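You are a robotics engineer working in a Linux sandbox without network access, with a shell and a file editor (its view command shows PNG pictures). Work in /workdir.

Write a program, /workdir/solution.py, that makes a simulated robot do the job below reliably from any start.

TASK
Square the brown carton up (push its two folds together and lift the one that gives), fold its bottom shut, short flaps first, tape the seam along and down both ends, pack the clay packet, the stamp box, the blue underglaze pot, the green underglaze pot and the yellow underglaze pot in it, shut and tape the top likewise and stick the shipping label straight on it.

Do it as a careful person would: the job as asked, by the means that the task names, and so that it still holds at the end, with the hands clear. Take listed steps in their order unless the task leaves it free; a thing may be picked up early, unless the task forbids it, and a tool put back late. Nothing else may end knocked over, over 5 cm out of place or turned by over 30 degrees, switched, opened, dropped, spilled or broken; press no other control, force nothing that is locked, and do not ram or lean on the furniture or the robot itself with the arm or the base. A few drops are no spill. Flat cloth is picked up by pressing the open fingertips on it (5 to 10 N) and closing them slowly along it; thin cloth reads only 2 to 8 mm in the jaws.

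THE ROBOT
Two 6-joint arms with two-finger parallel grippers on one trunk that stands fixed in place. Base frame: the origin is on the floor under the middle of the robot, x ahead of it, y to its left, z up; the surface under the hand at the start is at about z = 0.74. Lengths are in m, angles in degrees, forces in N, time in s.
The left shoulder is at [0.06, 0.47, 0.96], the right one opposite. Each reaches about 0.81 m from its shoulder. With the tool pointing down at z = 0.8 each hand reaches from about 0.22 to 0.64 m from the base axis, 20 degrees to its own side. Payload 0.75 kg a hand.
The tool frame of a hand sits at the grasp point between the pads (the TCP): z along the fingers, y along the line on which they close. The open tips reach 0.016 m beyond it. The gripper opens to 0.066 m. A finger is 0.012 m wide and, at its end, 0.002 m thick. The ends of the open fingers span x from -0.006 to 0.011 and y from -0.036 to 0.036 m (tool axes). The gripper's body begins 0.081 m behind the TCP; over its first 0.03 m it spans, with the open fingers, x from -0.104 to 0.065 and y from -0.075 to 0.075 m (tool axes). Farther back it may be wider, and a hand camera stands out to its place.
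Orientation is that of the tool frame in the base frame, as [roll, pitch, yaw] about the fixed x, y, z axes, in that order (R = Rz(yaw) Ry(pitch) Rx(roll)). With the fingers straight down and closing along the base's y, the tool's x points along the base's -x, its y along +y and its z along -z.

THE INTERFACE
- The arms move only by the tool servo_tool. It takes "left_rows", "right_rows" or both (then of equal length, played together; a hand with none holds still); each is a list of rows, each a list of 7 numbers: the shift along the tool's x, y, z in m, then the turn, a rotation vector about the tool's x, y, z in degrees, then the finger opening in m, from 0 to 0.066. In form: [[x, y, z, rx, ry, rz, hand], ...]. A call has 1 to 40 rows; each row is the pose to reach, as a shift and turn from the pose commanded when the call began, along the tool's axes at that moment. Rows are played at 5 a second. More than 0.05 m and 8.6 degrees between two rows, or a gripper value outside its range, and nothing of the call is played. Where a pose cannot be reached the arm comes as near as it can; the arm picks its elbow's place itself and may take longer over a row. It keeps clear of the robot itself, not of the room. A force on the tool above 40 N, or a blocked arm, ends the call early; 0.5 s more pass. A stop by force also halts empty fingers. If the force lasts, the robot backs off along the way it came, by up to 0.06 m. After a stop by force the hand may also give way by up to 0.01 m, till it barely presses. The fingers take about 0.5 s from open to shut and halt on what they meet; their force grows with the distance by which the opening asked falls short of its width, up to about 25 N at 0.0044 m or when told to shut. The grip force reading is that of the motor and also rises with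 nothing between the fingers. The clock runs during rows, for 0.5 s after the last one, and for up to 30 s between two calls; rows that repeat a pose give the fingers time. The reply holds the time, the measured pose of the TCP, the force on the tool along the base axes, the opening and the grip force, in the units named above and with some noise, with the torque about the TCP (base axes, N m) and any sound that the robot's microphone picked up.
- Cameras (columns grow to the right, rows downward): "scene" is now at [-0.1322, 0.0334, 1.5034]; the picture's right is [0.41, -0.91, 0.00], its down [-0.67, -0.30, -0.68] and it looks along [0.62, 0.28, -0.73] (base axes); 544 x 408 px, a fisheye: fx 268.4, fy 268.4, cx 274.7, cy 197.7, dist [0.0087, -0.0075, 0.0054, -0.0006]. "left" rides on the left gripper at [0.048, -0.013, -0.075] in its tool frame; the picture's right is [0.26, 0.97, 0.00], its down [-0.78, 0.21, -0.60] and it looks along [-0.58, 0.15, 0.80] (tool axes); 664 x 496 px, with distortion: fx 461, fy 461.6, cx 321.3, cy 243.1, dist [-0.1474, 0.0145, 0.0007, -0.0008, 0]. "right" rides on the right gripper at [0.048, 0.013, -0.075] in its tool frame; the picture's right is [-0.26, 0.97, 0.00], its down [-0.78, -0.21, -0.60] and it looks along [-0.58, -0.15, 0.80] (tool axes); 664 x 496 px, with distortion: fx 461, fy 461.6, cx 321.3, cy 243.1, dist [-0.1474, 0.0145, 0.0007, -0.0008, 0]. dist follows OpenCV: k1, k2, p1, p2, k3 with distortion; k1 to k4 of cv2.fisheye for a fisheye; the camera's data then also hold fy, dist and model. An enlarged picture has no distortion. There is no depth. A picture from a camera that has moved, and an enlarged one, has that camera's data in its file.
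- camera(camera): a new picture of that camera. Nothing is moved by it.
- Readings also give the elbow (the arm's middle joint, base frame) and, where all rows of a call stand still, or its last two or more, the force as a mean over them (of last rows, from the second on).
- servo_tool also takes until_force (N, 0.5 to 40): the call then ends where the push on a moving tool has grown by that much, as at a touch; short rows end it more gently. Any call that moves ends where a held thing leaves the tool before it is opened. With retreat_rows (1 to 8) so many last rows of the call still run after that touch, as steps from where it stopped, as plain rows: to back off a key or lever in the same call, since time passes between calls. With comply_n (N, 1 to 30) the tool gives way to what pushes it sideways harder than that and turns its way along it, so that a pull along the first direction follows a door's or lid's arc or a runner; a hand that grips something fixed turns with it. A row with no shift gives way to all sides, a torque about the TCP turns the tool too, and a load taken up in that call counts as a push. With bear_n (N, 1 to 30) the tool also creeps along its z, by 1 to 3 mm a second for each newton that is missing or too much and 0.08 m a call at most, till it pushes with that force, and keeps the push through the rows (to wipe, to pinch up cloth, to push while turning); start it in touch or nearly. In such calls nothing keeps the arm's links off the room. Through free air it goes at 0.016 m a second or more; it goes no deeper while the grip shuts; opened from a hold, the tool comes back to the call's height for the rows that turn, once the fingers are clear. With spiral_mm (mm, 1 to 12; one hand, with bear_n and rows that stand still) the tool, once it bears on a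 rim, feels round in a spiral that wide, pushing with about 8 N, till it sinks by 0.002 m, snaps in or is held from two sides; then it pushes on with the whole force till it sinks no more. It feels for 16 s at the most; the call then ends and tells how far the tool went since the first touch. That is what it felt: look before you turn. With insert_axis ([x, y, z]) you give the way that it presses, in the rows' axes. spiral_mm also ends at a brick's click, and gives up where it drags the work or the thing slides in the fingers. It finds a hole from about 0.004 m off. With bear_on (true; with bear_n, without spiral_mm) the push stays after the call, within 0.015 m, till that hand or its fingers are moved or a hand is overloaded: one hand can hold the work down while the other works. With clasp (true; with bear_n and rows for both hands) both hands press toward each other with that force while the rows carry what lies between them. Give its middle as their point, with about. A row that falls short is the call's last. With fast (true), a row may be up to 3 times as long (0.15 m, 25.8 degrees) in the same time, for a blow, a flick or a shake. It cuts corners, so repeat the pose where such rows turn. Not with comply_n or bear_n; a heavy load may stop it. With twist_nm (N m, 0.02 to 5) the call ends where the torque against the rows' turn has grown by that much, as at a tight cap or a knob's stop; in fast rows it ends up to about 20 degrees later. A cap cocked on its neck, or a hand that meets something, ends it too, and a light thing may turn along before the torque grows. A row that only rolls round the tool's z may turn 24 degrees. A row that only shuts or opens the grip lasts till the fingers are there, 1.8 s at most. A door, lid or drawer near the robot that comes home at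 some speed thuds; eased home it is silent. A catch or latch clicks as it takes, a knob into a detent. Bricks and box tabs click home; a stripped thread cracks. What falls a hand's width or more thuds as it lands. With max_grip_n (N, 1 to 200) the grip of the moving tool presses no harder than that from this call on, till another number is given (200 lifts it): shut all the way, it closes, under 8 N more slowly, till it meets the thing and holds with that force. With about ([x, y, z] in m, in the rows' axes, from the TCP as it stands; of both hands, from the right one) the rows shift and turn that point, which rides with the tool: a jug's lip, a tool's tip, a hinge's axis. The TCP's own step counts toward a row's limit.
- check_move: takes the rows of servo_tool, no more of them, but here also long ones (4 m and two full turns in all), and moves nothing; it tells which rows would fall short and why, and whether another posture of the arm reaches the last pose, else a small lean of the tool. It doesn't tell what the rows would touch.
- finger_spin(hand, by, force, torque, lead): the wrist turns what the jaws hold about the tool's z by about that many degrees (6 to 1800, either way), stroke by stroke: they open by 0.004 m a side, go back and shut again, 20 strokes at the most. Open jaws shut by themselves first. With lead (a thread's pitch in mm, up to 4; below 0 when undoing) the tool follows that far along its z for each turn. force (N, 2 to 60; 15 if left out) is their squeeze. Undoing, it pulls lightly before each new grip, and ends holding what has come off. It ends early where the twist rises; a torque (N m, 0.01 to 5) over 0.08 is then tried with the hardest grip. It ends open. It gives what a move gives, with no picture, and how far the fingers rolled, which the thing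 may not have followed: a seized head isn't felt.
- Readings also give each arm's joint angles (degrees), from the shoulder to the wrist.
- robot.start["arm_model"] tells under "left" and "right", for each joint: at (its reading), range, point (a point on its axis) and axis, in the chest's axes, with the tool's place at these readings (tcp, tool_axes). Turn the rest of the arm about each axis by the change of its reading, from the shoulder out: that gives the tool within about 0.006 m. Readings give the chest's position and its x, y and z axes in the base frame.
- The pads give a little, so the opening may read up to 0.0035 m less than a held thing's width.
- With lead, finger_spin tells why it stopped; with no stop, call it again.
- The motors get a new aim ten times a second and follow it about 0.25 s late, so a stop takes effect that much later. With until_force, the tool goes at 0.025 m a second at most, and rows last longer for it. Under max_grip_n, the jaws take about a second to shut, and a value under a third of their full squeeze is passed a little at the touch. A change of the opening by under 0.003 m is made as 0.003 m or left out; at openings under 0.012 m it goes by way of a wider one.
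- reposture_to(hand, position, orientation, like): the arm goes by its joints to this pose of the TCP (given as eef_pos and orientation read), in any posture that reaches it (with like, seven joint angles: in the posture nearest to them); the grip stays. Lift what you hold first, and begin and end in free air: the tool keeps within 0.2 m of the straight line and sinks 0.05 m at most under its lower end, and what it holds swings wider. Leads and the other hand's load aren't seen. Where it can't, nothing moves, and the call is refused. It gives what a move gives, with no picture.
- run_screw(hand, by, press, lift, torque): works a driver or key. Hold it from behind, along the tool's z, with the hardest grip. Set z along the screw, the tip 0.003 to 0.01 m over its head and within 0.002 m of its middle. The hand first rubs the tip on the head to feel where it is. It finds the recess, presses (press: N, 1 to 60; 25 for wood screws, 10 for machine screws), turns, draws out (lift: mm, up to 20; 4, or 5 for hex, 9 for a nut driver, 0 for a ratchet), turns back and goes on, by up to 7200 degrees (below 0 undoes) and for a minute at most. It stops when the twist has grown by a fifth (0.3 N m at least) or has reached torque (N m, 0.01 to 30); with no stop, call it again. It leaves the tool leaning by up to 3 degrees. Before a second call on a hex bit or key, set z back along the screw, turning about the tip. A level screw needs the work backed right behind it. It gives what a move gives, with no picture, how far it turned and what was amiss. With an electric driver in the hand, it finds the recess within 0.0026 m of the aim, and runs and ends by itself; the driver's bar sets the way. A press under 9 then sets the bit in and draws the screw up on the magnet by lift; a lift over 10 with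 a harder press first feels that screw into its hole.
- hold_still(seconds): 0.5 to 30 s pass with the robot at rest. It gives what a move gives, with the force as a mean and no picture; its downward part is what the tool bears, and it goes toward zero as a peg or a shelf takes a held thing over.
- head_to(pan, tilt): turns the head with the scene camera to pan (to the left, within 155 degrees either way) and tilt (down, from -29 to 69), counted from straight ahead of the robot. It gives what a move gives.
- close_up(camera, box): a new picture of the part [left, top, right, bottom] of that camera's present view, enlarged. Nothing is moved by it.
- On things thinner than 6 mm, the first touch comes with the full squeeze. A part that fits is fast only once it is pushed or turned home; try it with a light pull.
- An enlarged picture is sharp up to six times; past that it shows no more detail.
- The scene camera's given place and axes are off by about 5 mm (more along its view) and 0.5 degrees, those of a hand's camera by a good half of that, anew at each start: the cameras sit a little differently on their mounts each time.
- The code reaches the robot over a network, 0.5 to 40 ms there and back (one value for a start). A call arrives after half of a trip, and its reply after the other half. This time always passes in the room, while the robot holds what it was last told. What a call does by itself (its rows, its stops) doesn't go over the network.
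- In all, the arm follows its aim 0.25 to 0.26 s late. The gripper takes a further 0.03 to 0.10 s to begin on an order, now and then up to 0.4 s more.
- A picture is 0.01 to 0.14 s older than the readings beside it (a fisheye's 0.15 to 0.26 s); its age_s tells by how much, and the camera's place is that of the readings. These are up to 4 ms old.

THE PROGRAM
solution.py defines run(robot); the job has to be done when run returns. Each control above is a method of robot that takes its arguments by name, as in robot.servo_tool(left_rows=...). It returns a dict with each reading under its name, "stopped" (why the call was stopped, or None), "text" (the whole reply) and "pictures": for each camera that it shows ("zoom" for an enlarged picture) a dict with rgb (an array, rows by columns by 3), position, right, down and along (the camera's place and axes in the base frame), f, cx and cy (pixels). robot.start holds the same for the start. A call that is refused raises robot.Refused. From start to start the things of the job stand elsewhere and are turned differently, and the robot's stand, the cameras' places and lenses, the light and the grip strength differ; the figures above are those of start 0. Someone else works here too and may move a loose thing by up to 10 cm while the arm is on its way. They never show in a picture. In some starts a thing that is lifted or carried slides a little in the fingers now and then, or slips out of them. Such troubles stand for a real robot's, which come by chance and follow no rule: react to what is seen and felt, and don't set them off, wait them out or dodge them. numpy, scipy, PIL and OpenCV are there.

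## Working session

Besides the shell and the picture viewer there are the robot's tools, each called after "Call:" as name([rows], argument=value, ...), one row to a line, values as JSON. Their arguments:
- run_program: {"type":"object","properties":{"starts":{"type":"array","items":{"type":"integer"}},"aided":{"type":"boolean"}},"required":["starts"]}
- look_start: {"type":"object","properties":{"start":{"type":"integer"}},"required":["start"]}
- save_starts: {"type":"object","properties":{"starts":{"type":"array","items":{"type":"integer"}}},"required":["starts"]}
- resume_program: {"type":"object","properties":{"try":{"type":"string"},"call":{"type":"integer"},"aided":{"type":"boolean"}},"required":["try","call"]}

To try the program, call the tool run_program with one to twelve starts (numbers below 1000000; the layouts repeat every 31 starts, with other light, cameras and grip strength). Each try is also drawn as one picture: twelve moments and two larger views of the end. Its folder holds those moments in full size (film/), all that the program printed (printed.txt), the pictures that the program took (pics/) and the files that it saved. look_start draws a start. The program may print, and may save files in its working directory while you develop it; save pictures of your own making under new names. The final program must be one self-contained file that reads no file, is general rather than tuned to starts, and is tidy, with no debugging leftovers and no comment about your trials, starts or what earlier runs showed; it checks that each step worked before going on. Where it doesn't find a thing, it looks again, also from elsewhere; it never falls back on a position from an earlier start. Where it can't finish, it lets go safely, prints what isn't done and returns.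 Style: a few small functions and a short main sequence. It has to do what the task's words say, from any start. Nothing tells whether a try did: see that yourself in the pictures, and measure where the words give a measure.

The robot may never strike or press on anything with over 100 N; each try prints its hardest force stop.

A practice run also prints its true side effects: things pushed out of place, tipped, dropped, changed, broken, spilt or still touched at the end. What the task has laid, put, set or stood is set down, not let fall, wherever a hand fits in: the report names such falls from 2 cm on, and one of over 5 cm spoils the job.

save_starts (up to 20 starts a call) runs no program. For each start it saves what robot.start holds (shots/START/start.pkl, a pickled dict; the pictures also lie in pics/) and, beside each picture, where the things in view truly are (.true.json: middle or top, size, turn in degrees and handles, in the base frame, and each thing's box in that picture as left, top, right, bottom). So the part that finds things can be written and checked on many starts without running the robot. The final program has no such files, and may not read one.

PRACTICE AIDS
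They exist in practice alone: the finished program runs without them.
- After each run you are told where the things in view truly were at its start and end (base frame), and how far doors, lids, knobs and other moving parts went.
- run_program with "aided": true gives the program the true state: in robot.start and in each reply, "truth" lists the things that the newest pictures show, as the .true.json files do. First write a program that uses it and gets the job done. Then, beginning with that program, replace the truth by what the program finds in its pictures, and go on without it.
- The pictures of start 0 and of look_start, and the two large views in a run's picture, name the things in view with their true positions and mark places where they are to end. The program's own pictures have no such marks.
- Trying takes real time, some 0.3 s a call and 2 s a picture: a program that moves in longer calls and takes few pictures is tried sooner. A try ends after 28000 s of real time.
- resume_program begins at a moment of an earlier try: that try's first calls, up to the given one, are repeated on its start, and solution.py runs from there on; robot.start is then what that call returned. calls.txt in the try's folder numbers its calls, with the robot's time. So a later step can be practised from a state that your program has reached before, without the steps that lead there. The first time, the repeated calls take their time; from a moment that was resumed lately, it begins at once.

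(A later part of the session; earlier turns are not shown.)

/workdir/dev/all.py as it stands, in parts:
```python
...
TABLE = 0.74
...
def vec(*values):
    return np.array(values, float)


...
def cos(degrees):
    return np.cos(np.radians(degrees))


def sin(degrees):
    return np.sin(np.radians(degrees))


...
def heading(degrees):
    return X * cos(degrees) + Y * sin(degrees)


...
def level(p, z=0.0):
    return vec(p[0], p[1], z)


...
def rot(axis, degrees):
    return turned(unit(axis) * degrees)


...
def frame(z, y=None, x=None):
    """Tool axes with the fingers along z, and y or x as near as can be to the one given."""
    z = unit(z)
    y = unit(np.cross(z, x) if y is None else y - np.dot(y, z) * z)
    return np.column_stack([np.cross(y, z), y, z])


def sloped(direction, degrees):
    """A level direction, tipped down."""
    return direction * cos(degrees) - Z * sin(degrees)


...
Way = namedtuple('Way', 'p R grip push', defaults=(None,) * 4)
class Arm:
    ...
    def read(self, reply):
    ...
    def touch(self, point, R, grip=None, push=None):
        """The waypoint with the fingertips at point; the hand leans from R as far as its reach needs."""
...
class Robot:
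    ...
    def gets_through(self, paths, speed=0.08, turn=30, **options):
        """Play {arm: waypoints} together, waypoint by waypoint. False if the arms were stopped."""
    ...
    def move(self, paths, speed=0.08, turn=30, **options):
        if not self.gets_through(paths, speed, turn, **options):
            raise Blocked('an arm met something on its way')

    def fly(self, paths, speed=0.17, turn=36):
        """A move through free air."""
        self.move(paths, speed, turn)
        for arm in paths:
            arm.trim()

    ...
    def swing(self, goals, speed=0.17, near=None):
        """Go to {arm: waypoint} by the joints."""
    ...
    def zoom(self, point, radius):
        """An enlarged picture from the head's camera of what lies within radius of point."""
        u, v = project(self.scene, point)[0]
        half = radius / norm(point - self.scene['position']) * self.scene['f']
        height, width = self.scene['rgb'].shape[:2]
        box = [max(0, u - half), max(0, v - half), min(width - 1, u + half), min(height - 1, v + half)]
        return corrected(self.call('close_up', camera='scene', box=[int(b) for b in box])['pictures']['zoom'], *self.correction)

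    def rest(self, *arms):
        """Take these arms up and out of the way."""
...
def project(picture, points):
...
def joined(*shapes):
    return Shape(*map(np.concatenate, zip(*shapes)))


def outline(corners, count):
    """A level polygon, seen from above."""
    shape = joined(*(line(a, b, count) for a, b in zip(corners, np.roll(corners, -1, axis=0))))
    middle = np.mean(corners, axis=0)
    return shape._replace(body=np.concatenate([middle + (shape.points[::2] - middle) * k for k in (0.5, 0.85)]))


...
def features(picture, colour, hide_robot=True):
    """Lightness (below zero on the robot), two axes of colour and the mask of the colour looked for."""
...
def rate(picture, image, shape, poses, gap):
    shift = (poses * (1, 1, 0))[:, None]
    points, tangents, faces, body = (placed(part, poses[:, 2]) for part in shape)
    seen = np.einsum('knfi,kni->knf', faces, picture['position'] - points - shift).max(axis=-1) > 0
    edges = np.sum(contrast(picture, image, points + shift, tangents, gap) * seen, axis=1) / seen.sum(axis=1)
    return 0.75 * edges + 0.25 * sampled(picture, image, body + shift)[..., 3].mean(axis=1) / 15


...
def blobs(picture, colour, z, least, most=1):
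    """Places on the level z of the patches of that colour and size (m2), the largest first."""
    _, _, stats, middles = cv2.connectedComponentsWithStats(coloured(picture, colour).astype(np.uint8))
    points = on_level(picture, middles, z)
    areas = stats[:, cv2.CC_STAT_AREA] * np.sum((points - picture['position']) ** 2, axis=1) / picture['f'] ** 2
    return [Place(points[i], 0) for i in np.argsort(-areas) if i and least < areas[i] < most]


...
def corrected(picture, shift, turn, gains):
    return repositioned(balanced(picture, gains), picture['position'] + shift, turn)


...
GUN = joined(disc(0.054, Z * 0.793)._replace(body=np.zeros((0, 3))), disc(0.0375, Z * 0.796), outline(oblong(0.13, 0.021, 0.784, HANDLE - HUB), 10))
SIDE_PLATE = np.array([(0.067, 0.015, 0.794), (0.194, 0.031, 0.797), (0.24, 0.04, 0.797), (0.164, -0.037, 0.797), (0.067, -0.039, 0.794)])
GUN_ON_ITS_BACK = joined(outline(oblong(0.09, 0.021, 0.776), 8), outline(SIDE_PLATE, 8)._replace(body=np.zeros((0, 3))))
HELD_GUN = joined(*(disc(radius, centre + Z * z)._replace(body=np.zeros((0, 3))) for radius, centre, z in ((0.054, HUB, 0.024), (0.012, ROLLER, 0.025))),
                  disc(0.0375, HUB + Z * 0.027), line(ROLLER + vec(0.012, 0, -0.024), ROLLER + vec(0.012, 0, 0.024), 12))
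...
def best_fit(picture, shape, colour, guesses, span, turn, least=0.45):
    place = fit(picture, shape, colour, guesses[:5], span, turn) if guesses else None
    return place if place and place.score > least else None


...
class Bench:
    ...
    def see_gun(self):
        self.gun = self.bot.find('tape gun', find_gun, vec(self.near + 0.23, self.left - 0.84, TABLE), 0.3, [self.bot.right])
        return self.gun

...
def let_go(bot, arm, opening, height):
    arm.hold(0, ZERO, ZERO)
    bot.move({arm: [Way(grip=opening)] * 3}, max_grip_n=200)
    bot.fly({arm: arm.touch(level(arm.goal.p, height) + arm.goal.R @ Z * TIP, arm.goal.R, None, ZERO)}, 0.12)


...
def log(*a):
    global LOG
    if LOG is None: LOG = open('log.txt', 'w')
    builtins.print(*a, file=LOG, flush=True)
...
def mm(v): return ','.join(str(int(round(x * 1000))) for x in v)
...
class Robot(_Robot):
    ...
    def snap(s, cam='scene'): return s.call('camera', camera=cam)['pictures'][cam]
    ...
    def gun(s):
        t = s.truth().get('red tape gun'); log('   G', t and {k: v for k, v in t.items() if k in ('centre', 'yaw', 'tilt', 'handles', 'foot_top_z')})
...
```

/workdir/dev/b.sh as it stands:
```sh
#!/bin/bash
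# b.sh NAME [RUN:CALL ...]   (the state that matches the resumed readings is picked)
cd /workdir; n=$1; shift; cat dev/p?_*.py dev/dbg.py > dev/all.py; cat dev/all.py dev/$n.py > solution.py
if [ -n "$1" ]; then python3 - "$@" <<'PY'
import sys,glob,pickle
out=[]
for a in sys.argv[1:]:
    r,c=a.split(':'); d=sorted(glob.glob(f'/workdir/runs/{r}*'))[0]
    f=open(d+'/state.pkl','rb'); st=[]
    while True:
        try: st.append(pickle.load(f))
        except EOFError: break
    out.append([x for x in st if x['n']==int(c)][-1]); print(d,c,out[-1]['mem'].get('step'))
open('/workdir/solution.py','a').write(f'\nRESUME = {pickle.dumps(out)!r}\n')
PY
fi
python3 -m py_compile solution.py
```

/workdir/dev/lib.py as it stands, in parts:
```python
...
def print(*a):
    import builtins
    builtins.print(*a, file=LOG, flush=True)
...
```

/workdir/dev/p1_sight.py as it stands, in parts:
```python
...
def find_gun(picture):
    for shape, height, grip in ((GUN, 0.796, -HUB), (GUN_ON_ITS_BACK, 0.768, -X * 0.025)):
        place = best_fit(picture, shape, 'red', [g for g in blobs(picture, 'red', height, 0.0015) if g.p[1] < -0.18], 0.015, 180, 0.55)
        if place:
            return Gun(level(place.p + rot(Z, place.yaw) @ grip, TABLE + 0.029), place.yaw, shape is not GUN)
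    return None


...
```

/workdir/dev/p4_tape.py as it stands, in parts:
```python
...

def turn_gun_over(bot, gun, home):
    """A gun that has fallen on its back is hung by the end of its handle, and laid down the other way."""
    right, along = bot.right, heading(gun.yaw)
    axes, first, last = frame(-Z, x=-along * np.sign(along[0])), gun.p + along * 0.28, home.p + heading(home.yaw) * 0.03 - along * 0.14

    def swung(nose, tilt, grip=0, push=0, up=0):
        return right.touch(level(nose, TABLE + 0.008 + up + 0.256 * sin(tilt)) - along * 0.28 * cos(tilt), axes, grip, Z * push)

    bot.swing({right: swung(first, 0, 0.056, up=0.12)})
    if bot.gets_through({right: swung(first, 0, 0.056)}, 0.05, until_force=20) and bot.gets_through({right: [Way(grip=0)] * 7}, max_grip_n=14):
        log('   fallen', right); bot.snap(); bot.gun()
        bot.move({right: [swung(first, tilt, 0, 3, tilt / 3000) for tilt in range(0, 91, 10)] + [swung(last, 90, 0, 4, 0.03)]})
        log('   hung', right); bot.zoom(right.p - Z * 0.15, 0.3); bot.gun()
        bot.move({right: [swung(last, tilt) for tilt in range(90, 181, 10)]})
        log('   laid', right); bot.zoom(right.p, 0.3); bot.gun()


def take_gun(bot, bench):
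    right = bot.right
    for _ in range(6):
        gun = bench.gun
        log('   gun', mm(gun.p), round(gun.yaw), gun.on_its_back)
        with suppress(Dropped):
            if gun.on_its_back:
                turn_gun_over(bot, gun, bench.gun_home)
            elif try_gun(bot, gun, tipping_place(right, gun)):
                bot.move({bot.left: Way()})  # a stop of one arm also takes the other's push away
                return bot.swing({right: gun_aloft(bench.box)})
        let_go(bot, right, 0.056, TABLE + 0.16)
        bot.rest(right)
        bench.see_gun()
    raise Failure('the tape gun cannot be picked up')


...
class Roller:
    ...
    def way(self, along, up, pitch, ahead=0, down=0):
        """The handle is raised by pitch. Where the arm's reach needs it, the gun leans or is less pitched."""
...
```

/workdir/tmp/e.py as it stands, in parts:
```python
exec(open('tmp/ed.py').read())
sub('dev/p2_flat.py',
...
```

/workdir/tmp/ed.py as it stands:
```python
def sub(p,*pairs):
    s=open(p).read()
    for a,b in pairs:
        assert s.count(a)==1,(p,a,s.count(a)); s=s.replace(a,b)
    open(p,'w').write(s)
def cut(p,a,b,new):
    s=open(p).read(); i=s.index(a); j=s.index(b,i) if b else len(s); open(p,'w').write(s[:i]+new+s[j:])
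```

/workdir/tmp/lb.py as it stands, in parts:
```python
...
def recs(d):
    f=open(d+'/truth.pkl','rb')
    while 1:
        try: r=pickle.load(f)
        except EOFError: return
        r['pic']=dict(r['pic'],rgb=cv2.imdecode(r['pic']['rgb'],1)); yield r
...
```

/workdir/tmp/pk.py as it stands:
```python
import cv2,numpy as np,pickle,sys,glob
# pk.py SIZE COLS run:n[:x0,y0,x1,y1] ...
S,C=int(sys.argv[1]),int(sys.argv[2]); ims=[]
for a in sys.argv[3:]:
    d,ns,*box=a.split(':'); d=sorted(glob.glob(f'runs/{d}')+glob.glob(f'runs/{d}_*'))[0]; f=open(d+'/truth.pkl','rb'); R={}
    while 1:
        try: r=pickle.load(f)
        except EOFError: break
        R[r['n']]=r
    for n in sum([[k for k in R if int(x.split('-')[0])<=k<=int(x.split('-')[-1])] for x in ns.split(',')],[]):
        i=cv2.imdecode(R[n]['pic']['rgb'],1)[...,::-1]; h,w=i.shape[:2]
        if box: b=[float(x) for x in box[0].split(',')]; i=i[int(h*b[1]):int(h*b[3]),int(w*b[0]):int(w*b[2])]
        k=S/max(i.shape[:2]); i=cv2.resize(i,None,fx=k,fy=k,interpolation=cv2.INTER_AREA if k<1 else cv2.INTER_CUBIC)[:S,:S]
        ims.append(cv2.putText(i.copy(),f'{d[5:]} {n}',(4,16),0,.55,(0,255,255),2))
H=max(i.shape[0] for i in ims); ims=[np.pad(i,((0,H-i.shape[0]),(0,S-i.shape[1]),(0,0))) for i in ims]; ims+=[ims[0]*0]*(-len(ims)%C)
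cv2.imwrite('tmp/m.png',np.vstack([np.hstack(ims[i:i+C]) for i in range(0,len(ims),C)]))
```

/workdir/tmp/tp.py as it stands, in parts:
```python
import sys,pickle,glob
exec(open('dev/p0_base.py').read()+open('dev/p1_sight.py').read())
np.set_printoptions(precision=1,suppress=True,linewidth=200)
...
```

```bash
cd /workdir && cut -c1-230 runs/156_start158/log.txt | grep -v " pv "| head -50; python3 tmp/pk.py 400 4 156_start158:496-520,575-590
```

```text
   gun 599,-538,769 175 True
   fallen R p601,-538,761 e2,-1,-3 r0,0,0 f1,0,3 w22 q-7,53,63,-2,66,-4 |
   G {'centre': [0.47, -0.509, 0.767], 'yaw': 173.0, 'tilt': 176, 'foot_top_z': [0.727, 0.808], 'handles': [[0.561, -0.537, 0.761]]}
   hung R p655,-552,1048 e-1,-1,-1 r0,1,0 f-11,1,-8 w22 q-7,35,44,-2,77,-4 |
   G {'centre': [0.681, -0.544, 0.911], 'yaw': -10.0, 'tilt': 73, 'foot_top_z': [0.754, 1.068], 'handles': [[0.653, -0.556, 1.001]]}
   laid R p391,-530,772 e7,-2,8 r0,-1,0 f-1,2,16 w22 q-10,21,124,-2,35,-7 |
   G {'centre': [0.511, -0.525, 0.773], 'yaw': -5.0, 'tilt': 6, 'foot_top_z': [0.728, 0.818], 'handles': [[0.417, -0.535, 0.763]]}
   gun 468,-539,769 -4 False
   gun score 0.7 -9,-3,-3
522 seen -103,-12,45 held -4,2,-18 -2,10,-1
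   ! 527 tape>stroke>roll_tape>roll_up_far_end>go>gets_through heard: rip
   ! 528 tape>stroke>roll_tape>roll_up_far_end>go>gets_through heard: rip
   patch score 0.45
532 seen -98,16,30 miss 0,0,-3
   ! 534 tape>stroke>roll_tape>roll_along_seam>land>go>gets_through heard: rip
   sunk -0.003
   ! 535 tape>stroke>roll_tape>roll_along_seam>follow>go>gets_through heard: rip
   patch score 0.65
536 seen -84,2,12 miss 0,0,-3
   ! 537 tape>stroke>roll_tape>roll_along_seam>follow>go>gets_through heard: rip
   patch score 0.69
538 seen -59,0,12 miss 0,0,-5
   ! 539 tape>stroke>roll_tape>roll_along_seam>follow>go>gets_through heard: rip
   patch score 0.75
540 seen -13,-2,12 miss 0,0,-4
   ! 542 tape>stroke>roll_tape>roll_along_seam>follow>go>gets_through heard: rip
   patch score 0.73
543 seen 15,1,12 miss 0,0,-4
   ! 544 tape>stroke>roll_tape>roll_along_seam>follow>go>gets_through heard: rip
   patch score 0.72
545 seen 52,6,12 miss -3,0,-3
   ! 546 tape>stroke>roll_tape>roll_along_seam>go>gets_through heard: rip, rip
   patch score 0.67
550 seen 114,12,22 miss -6,0,-3
   ! 558 tape>stroke>roll_tape>roll_down_near_end>go>gets_through heard: rip
   ! 560 tape>stroke>roll_tape>roll_down_near_end>go>gets_through heard: rip
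   ! 561 tape>stroke>roll_tape>roll_down_near_end>go>gets_through heard: snap, rip, snap, rip, snap
   strip True
   back 2,4,0 0
TAPE True
   score 0.147 93,94,86,95
579 box 374,-113,851 143 skew 1 err 2,0 -1,-2 93,94,86,95 bt=90 rt=91
   shows 28,25,20,14,6,5,11,15,15,12 19,19,18,18
   far 1,36,36
taped True
```

View /workdir/tmp/m.png

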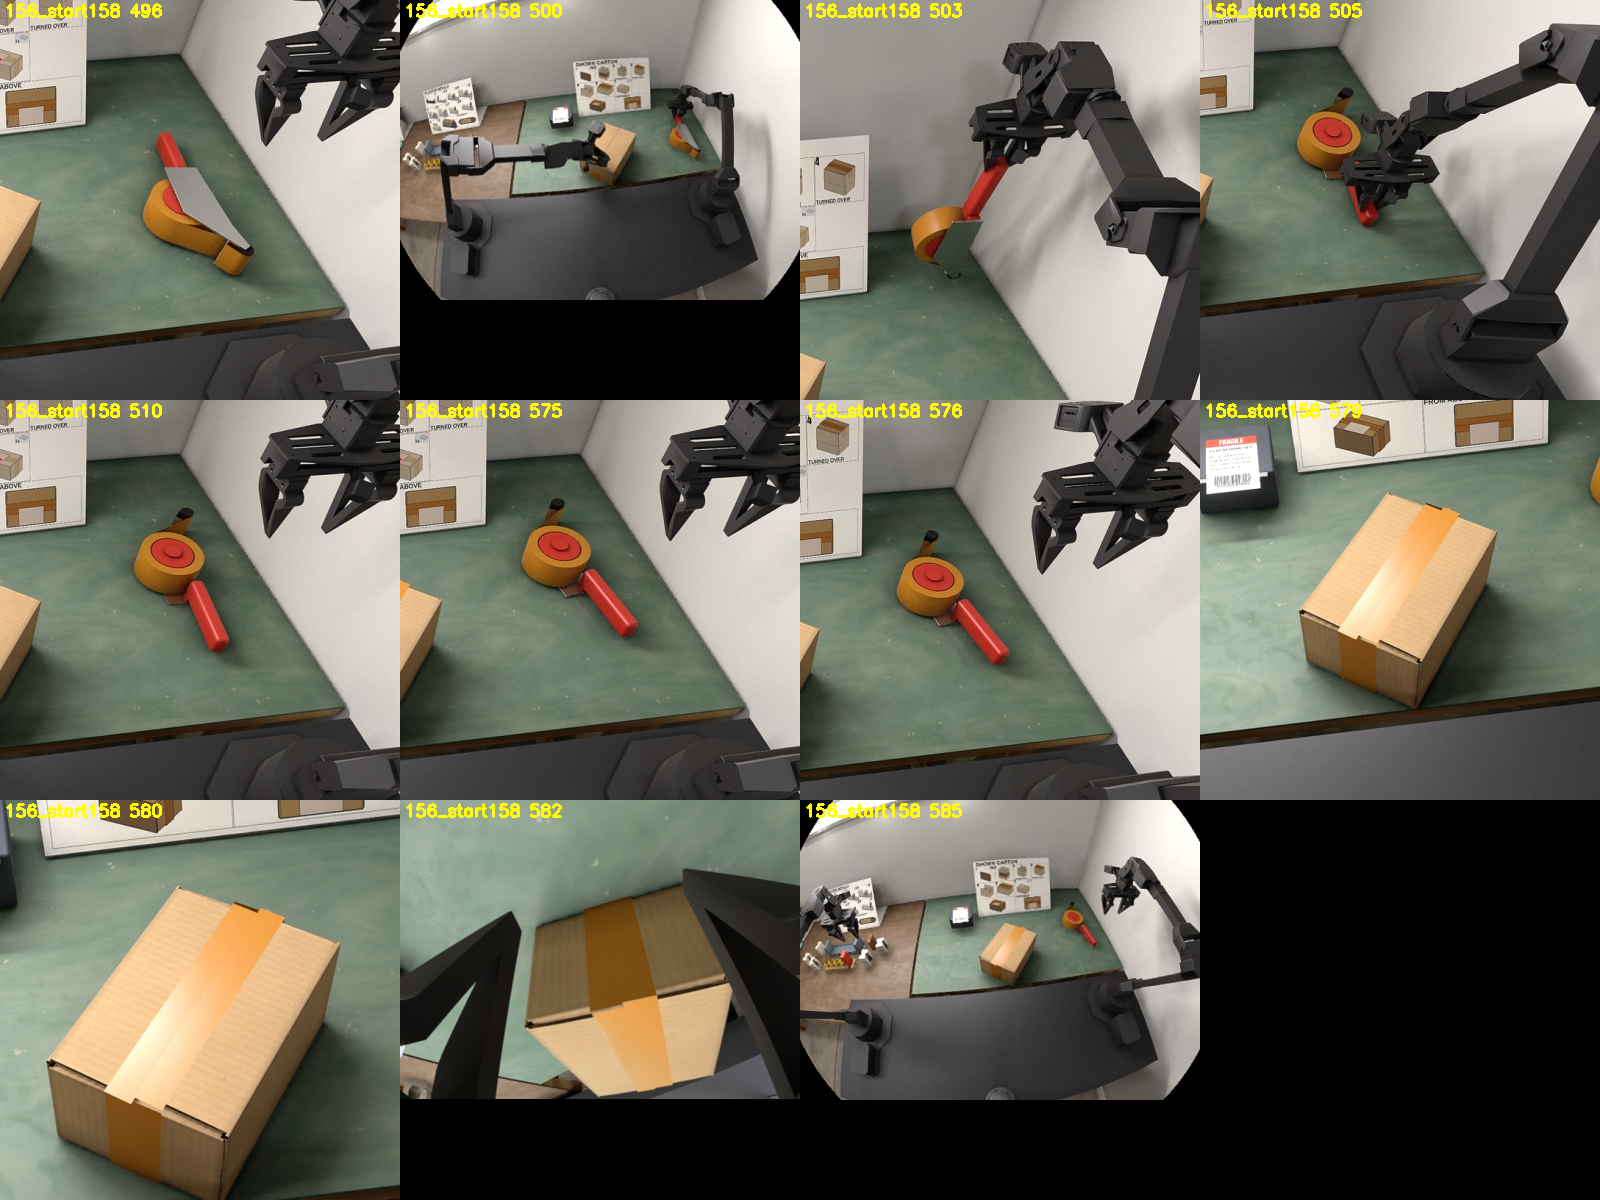

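```bash
cd /workdir && python3 - <<'E'
exec(open('tmp/ed.py').read())
sub('dev/p4_tape.py',("[swung(last, tilt) for tilt in range(90, 181, 10)]","[swung(last, tilt) for tilt in range(90, 179, 8)]"))
E
cat > dev/e203.py <<'E'
def main(b):
    b.quiet=True; B=b.bench; B.see_gun(); R=b.right
    for k in range(7):
        take_gun(b,B); log('## aloft',k,b.n,R)
        if k%3==2: b.fly({R:Way(R.goal.p+vec(.05,-.05,-.08),rot(Z,-100)@R.goal.R)})
        with suppress(Dropped):
            b.move({R:[Way(grip=R.width+.004*(k%2)+.0015)]*6}); b.move({R:[Way(grip=.05)]*4})
        let_go(b,R,.056,TABLE+.3); b.rest(R); b.snap(); b.gun(); B.see_gun()
E
dev/b.sh e203 155_start158:495
```

```text
/workdir/runs/155_start158 495 long2
```

Call:
resume_program(try="155_start158", call=495, aided=true)

```text
start 158: the program ran to its end; ended at 1146 s after 47 calls; force stops 1, the hardest at 40 N; side effects: carton back top is still touched; carton front top is still touched; tape gun is still touched; picture: runs/157_start158/film.png
truly, at the start (base frame, m): brown carton middle [0.361, -0.134, 0.742], turned -11.0 degrees; clay packet middle [0.554, 0.242, 0.759], turned -22.0 degrees; brown carton inside top [0.351, -0.183, 0.818], turned -11.0 degrees; stamp box middle [0.425, 0.062, 0.756], turned -95.0 degrees; blue underglaze pot middle [0.548, 0.125, 0.763], turned 167.0 degrees; green underglaze pot middle [0.381, 0.168, 0.763], turned 168.0 degrees; yellow underglaze pot middle [0.31, 0.076, 0.763], turned -85.0 degrees; shipping label middle [0.629, 0.1, 0.815], turned -88.0 degrees; brown carton left wall middle [0.326, -0.127, 0.748], turned to 2.0 degrees (shut 90.0, open 0.0); brown carton left top flap middle [0.344, -0.039, 0.748], turned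 to 0.0 degrees (shut 90.0, open 0.0); brown carton left bottom flap middle [0.309, -0.216, 0.748], turned to 0.0 degrees (shut 90.0, open 0.0); brown carton front top flap middle [0.379, -0.042, 0.742], turned to 0.0 degrees (shut 90.0, open 0.0); brown carton front bottom flap middle [0.343, -0.226, 0.742], turned to 0.0 degrees (shut 90.0, open 0.0); brown carton back wall middle [0.508, -0.163, 0.751], turned to 178.0 degrees (shut 90.0, open 0.0); brown carton back top flap middle [0.526, -0.071, 0.751], turned to 0.0 degrees (shut 90.0, open 0.0); brown carton back bottom flap middle [0.49, -0.255, 0.751], turned to 0.0 degrees (shut 90.0, open 0.0)
truly, at the end (base frame, m): brown carton middle [0.413, -0.048, 0.797], turned -36.0 degrees; clay packet middle [0.445, -0.138, 0.766], turned 145.0 degrees; shipping label middle [0.629, 0.1, 0.815], turned -88.0 degrees; brown carton left top flap middle [0.312, -0.067, 0.847], turned to 93.7 degrees (shut 90.0, open 0.0); brown carton left wall middle [0.28, -0.046, 0.797], turned to 87.4 degrees (shut 90.0, open 0.0); brown carton front top flap middle [0.391, -0.079, 0.853], turned to 89.8 degrees (shut 90.0, open 0.0); brown carton back top flap middle [0.35, -0.145, 0.853], turned to 90.3 degrees (shut 90.0, open 0.0); red tape gun middle [0.443, -0.568, 0.843], turned -77.0 degrees; brown carton back wall middle [0.328, -0.176, 0.797], turned to 92.6 degrees (shut 90.0, open 0.0); brown carton right top flap middle [0.429, -0.156, 0.849], turned to 90.0 degrees (shut 90.0, open 0.0); brown carton right wall middle [0.461, -0.178, 0.797], turned to 87.4 degrees (shut 90.0, open 0.0); label feeder middle [0.655, 0.101, 0.777], turned -88.0 degrees
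truly, parts that move: brown carton left wall turns from 90 (shut) to 0 (open) degrees: 2 at the start, 2 to 87.5 on the way, 87.4 at the end; brown carton left top flap turns from 90 (shut) to 0 (open) degrees: 0 at the start, 0 to 93.8 on the way, 93.7 at the end; brown carton left bottom flap turns from 90 (shut) to 0 (open) degrees: 0 at the start, 0 to 89.8 on the way, 89.8 at the end; brown carton front top flap turns from 90 (shut) to 0 (open) degrees: 0 at the start, 0 to 90.4 on the way, 89.8 at the end; brown carton front bottom flap turns from 90 (shut) to 0 (open) degrees: 0 at the start, 0 to 0 on the way, 0 at the end; brown carton back wall turns from 90 (shut) to 0 (open) degrees: 178 at the start, 92.5 to 178 on the way, 92.6 at the end; brown carton back top flap turns from 90 (shut) to 0 (open) degrees: 0 at the start, 0 to 90.5 on the way, 90.3 at the end; brown carton back bottom flap turns from 90 (shut) to 0 (open) degrees: 0 at the start, 0 to 90.1 on the way, 90 at the end
```

```bash
cd /workdir && cut -c1-260 runs/157_start158/log.txt | grep -v " pv "| head -50; python3 tmp/pk.py 400 4 157_start158:515-545
```

```text
   gun 599,-538,769 175 True
   fallen R p600,-539,760 e1,-1,-4 r0,0,0 f-3,1,1 w22 q-7,54,62,-2,66,-4 |
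   G {'centre': [0.471, -0.509, 0.767], 'yaw': 173.0, 'tilt': 176, 'foot_top_z': [0.727, 0.807], 'handles': [[0.562, -0.537, 0.761]]}
   hung R p655,-552,1048 e-1,-1,-1 r0,0,0 f-13,1,-8 w22 q-7,35,44,-2,77,-4 |
   G {'centre': [0.681, -0.543, 0.912], 'yaw': -9.0, 'tilt': 73, 'foot_top_z': [0.756, 1.069], 'handles': [[0.652, -0.556, 1.002]]}
   laid R p388,-531,779 e4,-2,7 r0,-1,0 f-2,0,16 w22 q-10,20,125,-2,36,-6 |
   G {'centre': [0.508, -0.526, 0.773], 'yaw': -5.0, 'tilt': 6, 'foot_top_z': [0.728, 0.818], 'handles': [[0.414, -0.535, 0.763]]}
   gun 465,-540,769 -5 False
## aloft 0 521 R p400,-401,1142 e0,-1,2 r0,0,0 f5,0,-1 w22 q4,-9,87,12,92,-50 |
   ! 522 gets_through heard: thud
   G {'centre': [0.61, -0.469, 0.768], 'yaw': -151.0, 'tilt': 177, 'foot_top_z': [0.73, 0.806], 'handles': [[0.699, -0.439, 0.763]]}
   gun 706,-437,769 180 True
   fallen R p704,-437,762 e3,-1,-1 r0,0,0 f-9,-1,4 w27 q4,63,45,-2,55,2 |
   G {'centre': [0.605, -0.451, 0.768], 'yaw': -162.0, 'tilt': 175, 'foot_top_z': [0.725, 0.811], 'handles': [[0.699, -0.439, 0.762]]}
   hung R p655,-541,1048 e-1,-1,0 r1,0,0 f-11,2,-8 w22 q-6,34,46,-1,76,-8 |
   G {'centre': [0.671, -0.531, 0.936], 'yaw': -8.0, 'tilt': 73, 'foot_top_z': [0.778, 1.093], 'handles': [[0.643, -0.545, 1.026]]}
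   ! 542 take_gun>turn_gun_over>gets_through stopped in row 25 (right hand): the force on the tool passed its limit at 40 N (the readings are from after the stop); the commanded pose is now the measured one
542 R p450,-523,935 e0,0,0 r0,0,0 f-3,2,1 w56 q-7,8,105,-2,64,-13 |
FAILURE an arm met something on its way [('main', 2431), ('take_gun', 1675), ('turn_gun_over', 1664), ('move', 300)]
```

View /workdir/runs/157_start158/film.png

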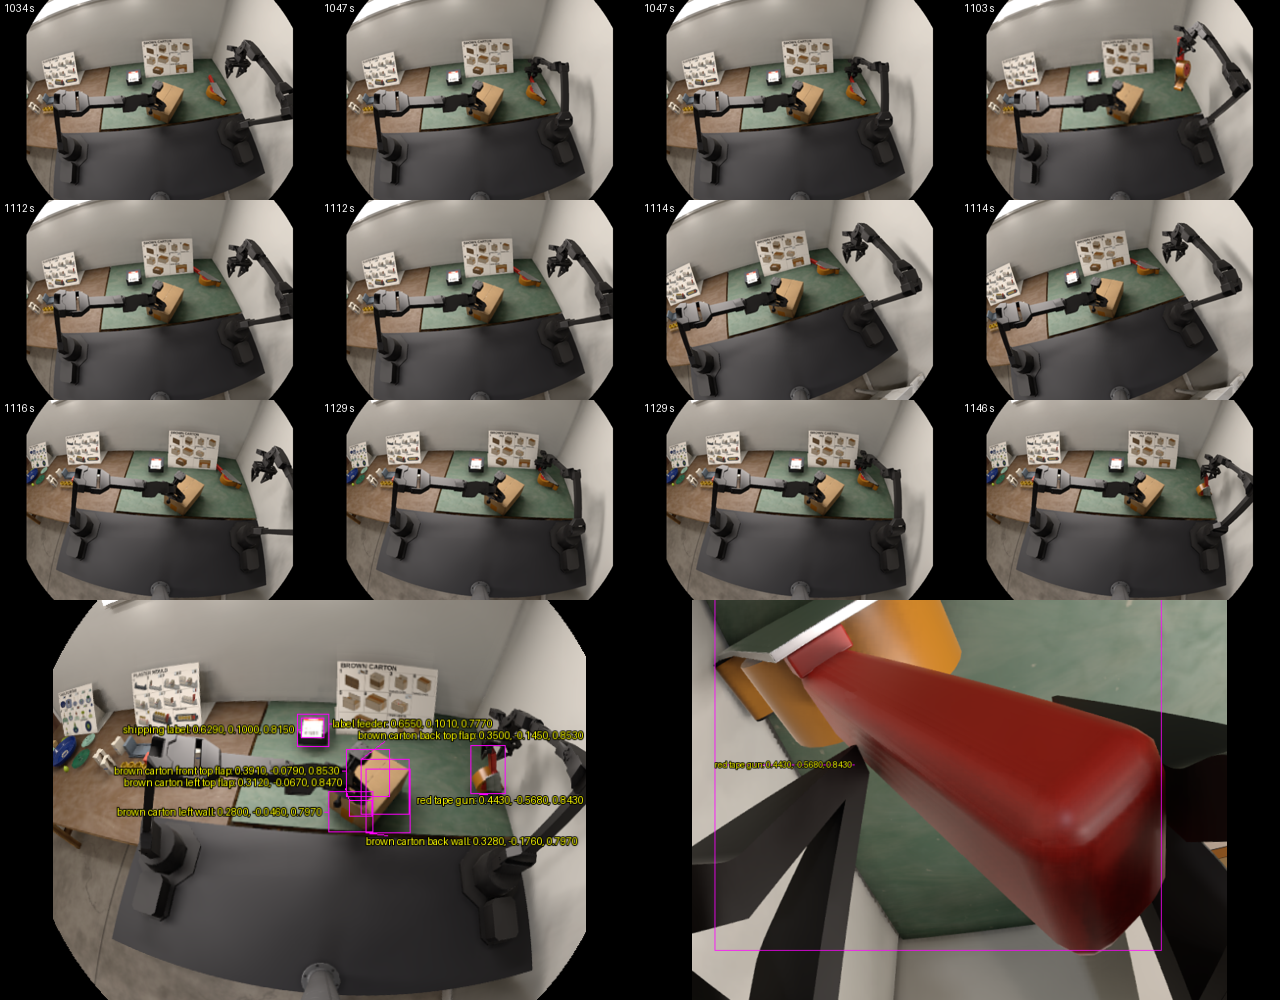

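```bash
cd /workdir && cat > tmp/gb2.py <<'E'
import sys,pickle,cv2,numpy as np
sys.path[:0]=['dev','tmp']
from all import *
from lb import recs
for d,ns in (('155_start158',(496,502)),('154_start158',(477,)),('153_start160',(587,630,633,636)),('153_start158',(496,)),('157_start158',range(524,537))):
  for r in recs('runs/'+d):
    if r['n'] in ns and r['cam']=='zoom':
        p=corrected(r['pic'],*r['correction'])
        s=[(lambda f:f and (mm(f.p),round(f.yaw),round(float(f.score),2)))(best_fit(p,sh,'red',[g for g in blobs(p,'red',h,ar) if g.p[1]<-.18],sp,180,0)) for sh,h,sp,ar in((GUN,.796,.015,.0015),(GUN_ON_ITS_BACK,.768,.015,.0015),(GUN_ON_ITS_BACK,.768,.03,.001))]
        print(d,r['n'],s)
print(mm(vec(.699,-.439,0)-heading(-151)*.013))
E
python3 tmp/gb2.py; python3 tmp/pk.py 500 3 157_start158:526-536
```

```text
155_start158 496 [('557,-501,740', -36, 0.28), ('577,-538,740', 166, 0.7), ('577,-538,740', 166, 0.7)]
155_start158 502 [('558,-501,740', -37, 0.34), ('578,-538,740', 165, 0.74), ('578,-538,740', 165, 0.74)]
154_start158 477 [('616,-560,740', -4, 0.37), ('657,-596,740', -171, 0.64), ('657,-596,740', -171, 0.64)]
153_start160 587 [('710,-376,740', 26, 0.33), ('730,-400,740', -175, 0.49), ('730,-400,740', -175, 0.49)]
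153_start160 630 [('714,-381,740', 25, 0.34), ('735,-405,740', -177, 0.5), ('735,-405,740', -177, 0.5)]
153_start160 633 [('710,-376,740', 26, 0.34), ('729,-400,740', -176, 0.49), ('729,-400,740', -176, 0.49)]
153_start160 636 [('698,-403,740', 17, 0.37), ('733,-404,740', 182, 0.52), ('733,-404,740', 182, 0.52)]
153_start158 496 [('483,-424,740', 175, 0.73), ('597,-412,740', 174, 0.49), ('640,-416,740', -181, 0.51)]
157_start158 528 [('663,-413,740', 16, 0.36), ('692,-431,740', 182, 0.52), ('692,-431,740', 182, 0.52)]
157_start158 531 [('659,-411,740', 17, 0.37), ('675,-434,740', 181, 0.54), ('675,-434,740', 181, 0.54)]
157_start158 534 [('663,-419,740', 15, 0.43), ('681,-436,740', 180, 0.6), ('681,-436,740', 180, 0.6)]
710,-433,0
```

View /workdir/tmp/m.png

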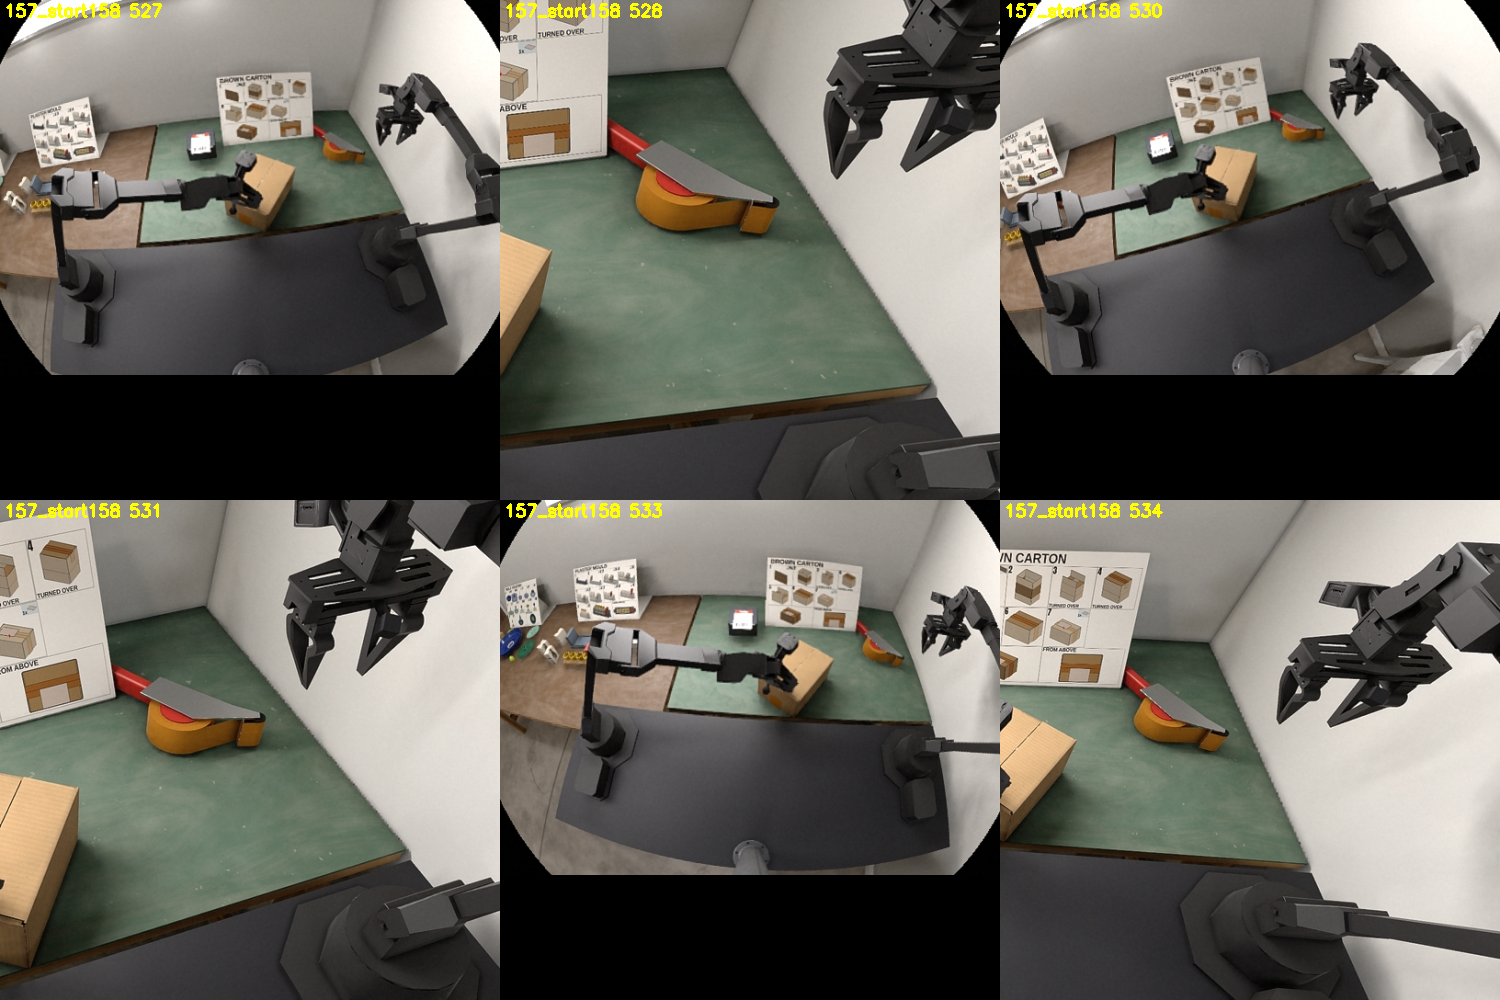

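```bash
cd /workdir && cat > tmp/gb3.py <<'E'
import sys,pickle,cv2,numpy as np
sys.path[:0]=['dev','tmp']
from all import *
from lb import recs
ims=[]
for d,n,h,yaw in (('157_start158',528,vec(.699,-.439,0),-151),('155_start158',496,vec(.563,-.535,0),165)):
    r=[r for r in recs('runs/'+d) if r['n']==n][0]; p=corrected(r['pic'],*r['correction'])
    im=cv2.resize(p['rgb'].astype(np.uint8)[...,::-1],None,fx=3,fy=3,interpolation=cv2.INTER_CUBIC)
    o=h-heading(yaw)*.013
    px=project(p,o+GUN_ON_ITS_BACK.points@rot(Z,yaw).T)*3+1
    for u in px: cv2.circle(im,tuple(u.astype(int)),3,(255,255,0),-1)
    print(rate(p,features(p,'red'),GUN_ON_ITS_BACK,np.array([[o[0],o[1],yaw]]),.002))
    c=px.mean(0).astype(int); ims.append(im[max(0,c[1]-350):c[1]+350,max(0,c[0]-350):c[0]+350][:700,:700])
cv2.imwrite('tmp/m.png',np.hstack([cv2.resize(i,(700,700)) for i in ims]))
E
python3 tmp/gb3.py
```

```text
[0.4689]
[0.7033]
```

View /workdir/tmp/m.png

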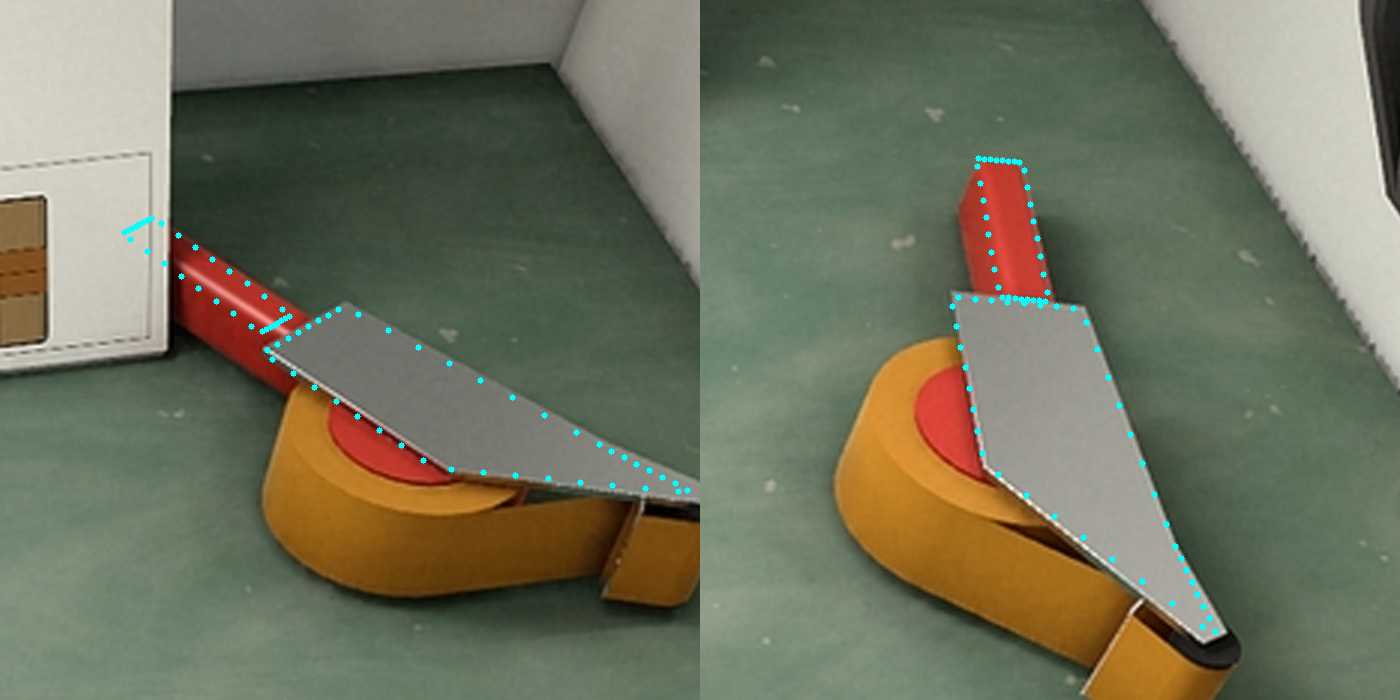

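```bash
cd /workdir && python3 - <<'E'
exec(open('tmp/ed.py').read())
cut('dev/p1_sight.py','SIDE_PLATE =','HELD_GUN = joined(','''SIDE_PLATE = np.array([(0.067, 0.015, 0.796), (0.194, 0.031, 0.799), (0.24, 0.04, 0.799), (0.164, -0.037, 0.798), (0.067, -0.039, 0.795)])
GUN_ON_ITS_BACK = outline(SIDE_PLATE, 10)._replace(body=np.array([(0, 0, 0.77), (0.025, 0, 0.77), (0.13, -0.05, 0.793), (0.15, -0.05, 0.793)]))
''')
E
cat dev/p?_*.py dev/dbg.py > dev/all.py; python3 tmp/gb2.py
```

```text
155_start158 496 [('557,-501,740', -36, 0.28), ('577,-537,740', 165, 0.67), ('577,-537,740', 165, 0.67)]
155_start158 502 [('558,-501,740', -37, 0.34), ('574,-541,740', 164, 0.7), ('574,-541,740', 164, 0.7)]
154_start158 477 [('616,-560,740', -4, 0.37), ('658,-600,740', -174, 0.62), ('658,-600,740', -174, 0.62)]
153_start160 587 [('710,-376,740', 26, 0.33), ('762,-390,740', -143, 0.57), ('764,-390,740', -144, 0.57)]
153_start160 630 [('714,-381,740', 25, 0.34), ('762,-401,740', -144, 0.56), ('771,-396,740', -145, 0.58)]
153_start160 633 [('710,-376,740', 26, 0.34), ('759,-398,740', -144, 0.59), ('759,-398,740', -144, 0.59)]
153_start160 636 [('698,-403,740', 17, 0.37), ('762,-396,740', -144, 0.57), ('769,-399,740', -147, 0.59)]
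153_start158 496 [('483,-424,740', 175, 0.73), ('487,-459,740', 44, 0.48), ('469,-430,740', 33, 0.5)]
157_start158 528 [('663,-413,740', 16, 0.36), ('710,-429,740', -149, 0.62), ('710,-429,740', -149, 0.62)]
157_start158 531 [('659,-411,740', 17, 0.37), ('707,-428,740', -149, 0.62), ('707,-428,740', -149, 0.62)]
157_start158 534 [('663,-419,740', 15, 0.43), ('712,-431,740', -150, 0.64), ('712,-431,740', -150, 0.64)]
710,-433,0
```

```bash
cd /workdir && python3 - <<'E'
exec(open('tmp/ed.py').read())
sub('dev/p1_sight.py',("(GUN_ON_ITS_BACK, 0.768, -X * 0.025)","(GUN_ON_ITS_BACK, 0.768, X * 0.005)"),("0.015, 180, 0.55)\n        if place","0.025, 180, 0.55)\n        if place"))
cut('dev/p4_tape.py','def turn_gun_over(','def take_gun(','''def turn_gun_over(bot, gun, home):
    """A gun that has fallen on its back is hung by its handle, and laid down the other way."""
    right = bot.right

    def swung(nose, yaw, tilt, lean=0, up=0, grip=0):
        tip = level(nose, TABLE + 0.008 + up + 0.226 * sin(tilt)) - heading(yaw) * 0.25 * cos(tilt)
        return right.touch(tip, frame(sloped(heading(yaw), 90 + lean), x=heading(yaw)), grip, Z * 3 * sin(tilt))

    rising = partial(swung, gun.p + heading(gun.yaw) * 0.25, gun.yaw)
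    sinking = partial(swung, home.p + heading(home.yaw) * 0.14, home.yaw + 180)
    bot.swing({right: rising(0, up=0.12, grip=0.056)})
    if bot.gets_through({right: rising(0, grip=0.056)}, 0.05, until_force=20) and bot.gets_through({right: [Way(grip=0)] * 7}, max_grip_n=14):
        log('   fallen', right); bot.snap(); bot.gun()
        bot.move({right: [rising(tilt, up=tilt / 2000) for tilt in range(0, 91, 10)]})
        bot.swing({right: sinking(90, 40, 0.04)}, 0.1)
        log('   hung', right); bot.zoom(right.p - Z * 0.15, 0.3); bot.gun()
        bot.gets_through({right: [sinking(tilt, min(40, 176 - tilt)) for tilt in range(96, 177, 8)]})
        log('   laid', right); bot.zoom(right.p, 0.3); bot.gun()


''')
E
dev/b.sh e203 155_start158:495
```

```text
/workdir/runs/155_start158 495 long2
```

Call:
resume_program(try="155_start158", call=495, aided=true)

```text
start 158: the program ran to its end; ended at 1363 s after 137 calls; force stops 1, the hardest at 40 N; side effects: carton back top is still touched; carton front top is still touched; picture: runs/158_start158/film.png
truly, at the start (base frame, m): brown carton middle [0.361, -0.134, 0.742], turned -11.0 degrees; clay packet middle [0.554, 0.242, 0.759], turned -22.0 degrees; brown carton inside top [0.351, -0.183, 0.818], turned -11.0 degrees; stamp box middle [0.425, 0.062, 0.756], turned -95.0 degrees; blue underglaze pot middle [0.548, 0.125, 0.763], turned 167.0 degrees; green underglaze pot middle [0.381, 0.168, 0.763], turned 168.0 degrees; yellow underglaze pot middle [0.31, 0.076, 0.763], turned -85.0 degrees; shipping label middle [0.629, 0.1, 0.815], turned -88.0 degrees; brown carton left wall middle [0.326, -0.127, 0.748], turned to 2.0 degrees (shut 90.0, open 0.0); brown carton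 left top flap middle [0.344, -0.039, 0.748], turned to 0.0 degrees (shut 90.0, open 0.0); brown carton left bottom flap middle [0.309, -0.216, 0.748], turned to 0.0 degrees (shut 90.0, open 0.0); brown carton front top flap middle [0.379, -0.042, 0.742], turned to 0.0 degrees (shut 90.0, open 0.0); brown carton front bottom flap middle [0.343, -0.226, 0.742], turned to 0.0 degrees (shut 90.0, open 0.0); brown carton back wall middle [0.508, -0.163, 0.751], turned to 178.0 degrees (shut 90.0, open 0.0); brown carton back top flap middle [0.526, -0.071, 0.751], turned to 0.0 degrees (shut 90.0, open 0.0); brown carton back bottom flap middle [0.49, -0.255, 0.751], turned to 0.0 degrees (shut 90.0, open 0.0)
truly, at the end (base frame, m): brown carton middle [0.412, -0.047, 0.797], turned -36.0 degrees; clay packet middle [0.444, -0.138, 0.766], turned 145.0 degrees; shipping label middle [0.629, 0.1, 0.815], turned -88.0 degrees; brown carton left top flap middle [0.311, -0.067, 0.847], turned to 93.5 degrees (shut 90.0, open 0.0); brown carton left wall middle [0.279, -0.046, 0.797], turned to 87.4 degrees (shut 90.0, open 0.0); brown carton front top flap middle [0.39, -0.078, 0.854], turned to 89.1 degrees (shut 90.0, open 0.0); brown carton back top flap middle [0.35, -0.145, 0.853], turned to 89.5 degrees (shut 90.0, open 0.0); brown carton back wall middle [0.327, -0.175, 0.797], turned to 92.6 degrees (shut 90.0, open 0.0); brown carton right top flap middle [0.429, -0.156, 0.849], turned to 89.7 degrees (shut 90.0, open 0.0); red tape gun middle [0.372, -0.543, 0.767], turned 100.0 degrees; brown carton right wall middle [0.46, -0.177, 0.797], turned to 87.4 degrees (shut 90.0, open 0.0); label feeder middle [0.655, 0.101, 0.777], turned -88.0 degrees
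truly, parts that move: brown carton left wall turns from 90 (shut) to 0 (open) degrees: 2 at the start, 2 to 87.5 on the way, 87.4 at the end; brown carton left top flap turns from 90 (shut) to 0 (open) degrees: 0 at the start, 0 to 93.8 on the way, 93.5 at the end; brown carton left bottom flap turns from 90 (shut) to 0 (open) degrees: 0 at the start, 0 to 89.8 on the way, 89.8 at the end; brown carton front top flap turns from 90 (shut) to 0 (open) degrees: 0 at the start, 0 to 90.4 on the way, 89.1 at the end; brown carton front bottom flap turns from 90 (shut) to 0 (open) degrees: 0 at the start, 0 to 0 on the way, 0 at the end; brown carton back wall turns from 90 (shut) to 0 (open) degrees: 178 at the start, 92.5 to 178 on the way, 92.6 at the end; brown carton back top flap turns from 90 (shut) to 0 (open) degrees: 0 at the start, 0 to 90.5 on the way, 89.5 at the end; brown carton back bottom flap turns from 90 (shut) to 0 (open) degrees: 0 at the start, 0 to 90.1 on the way, 90 at the end
```

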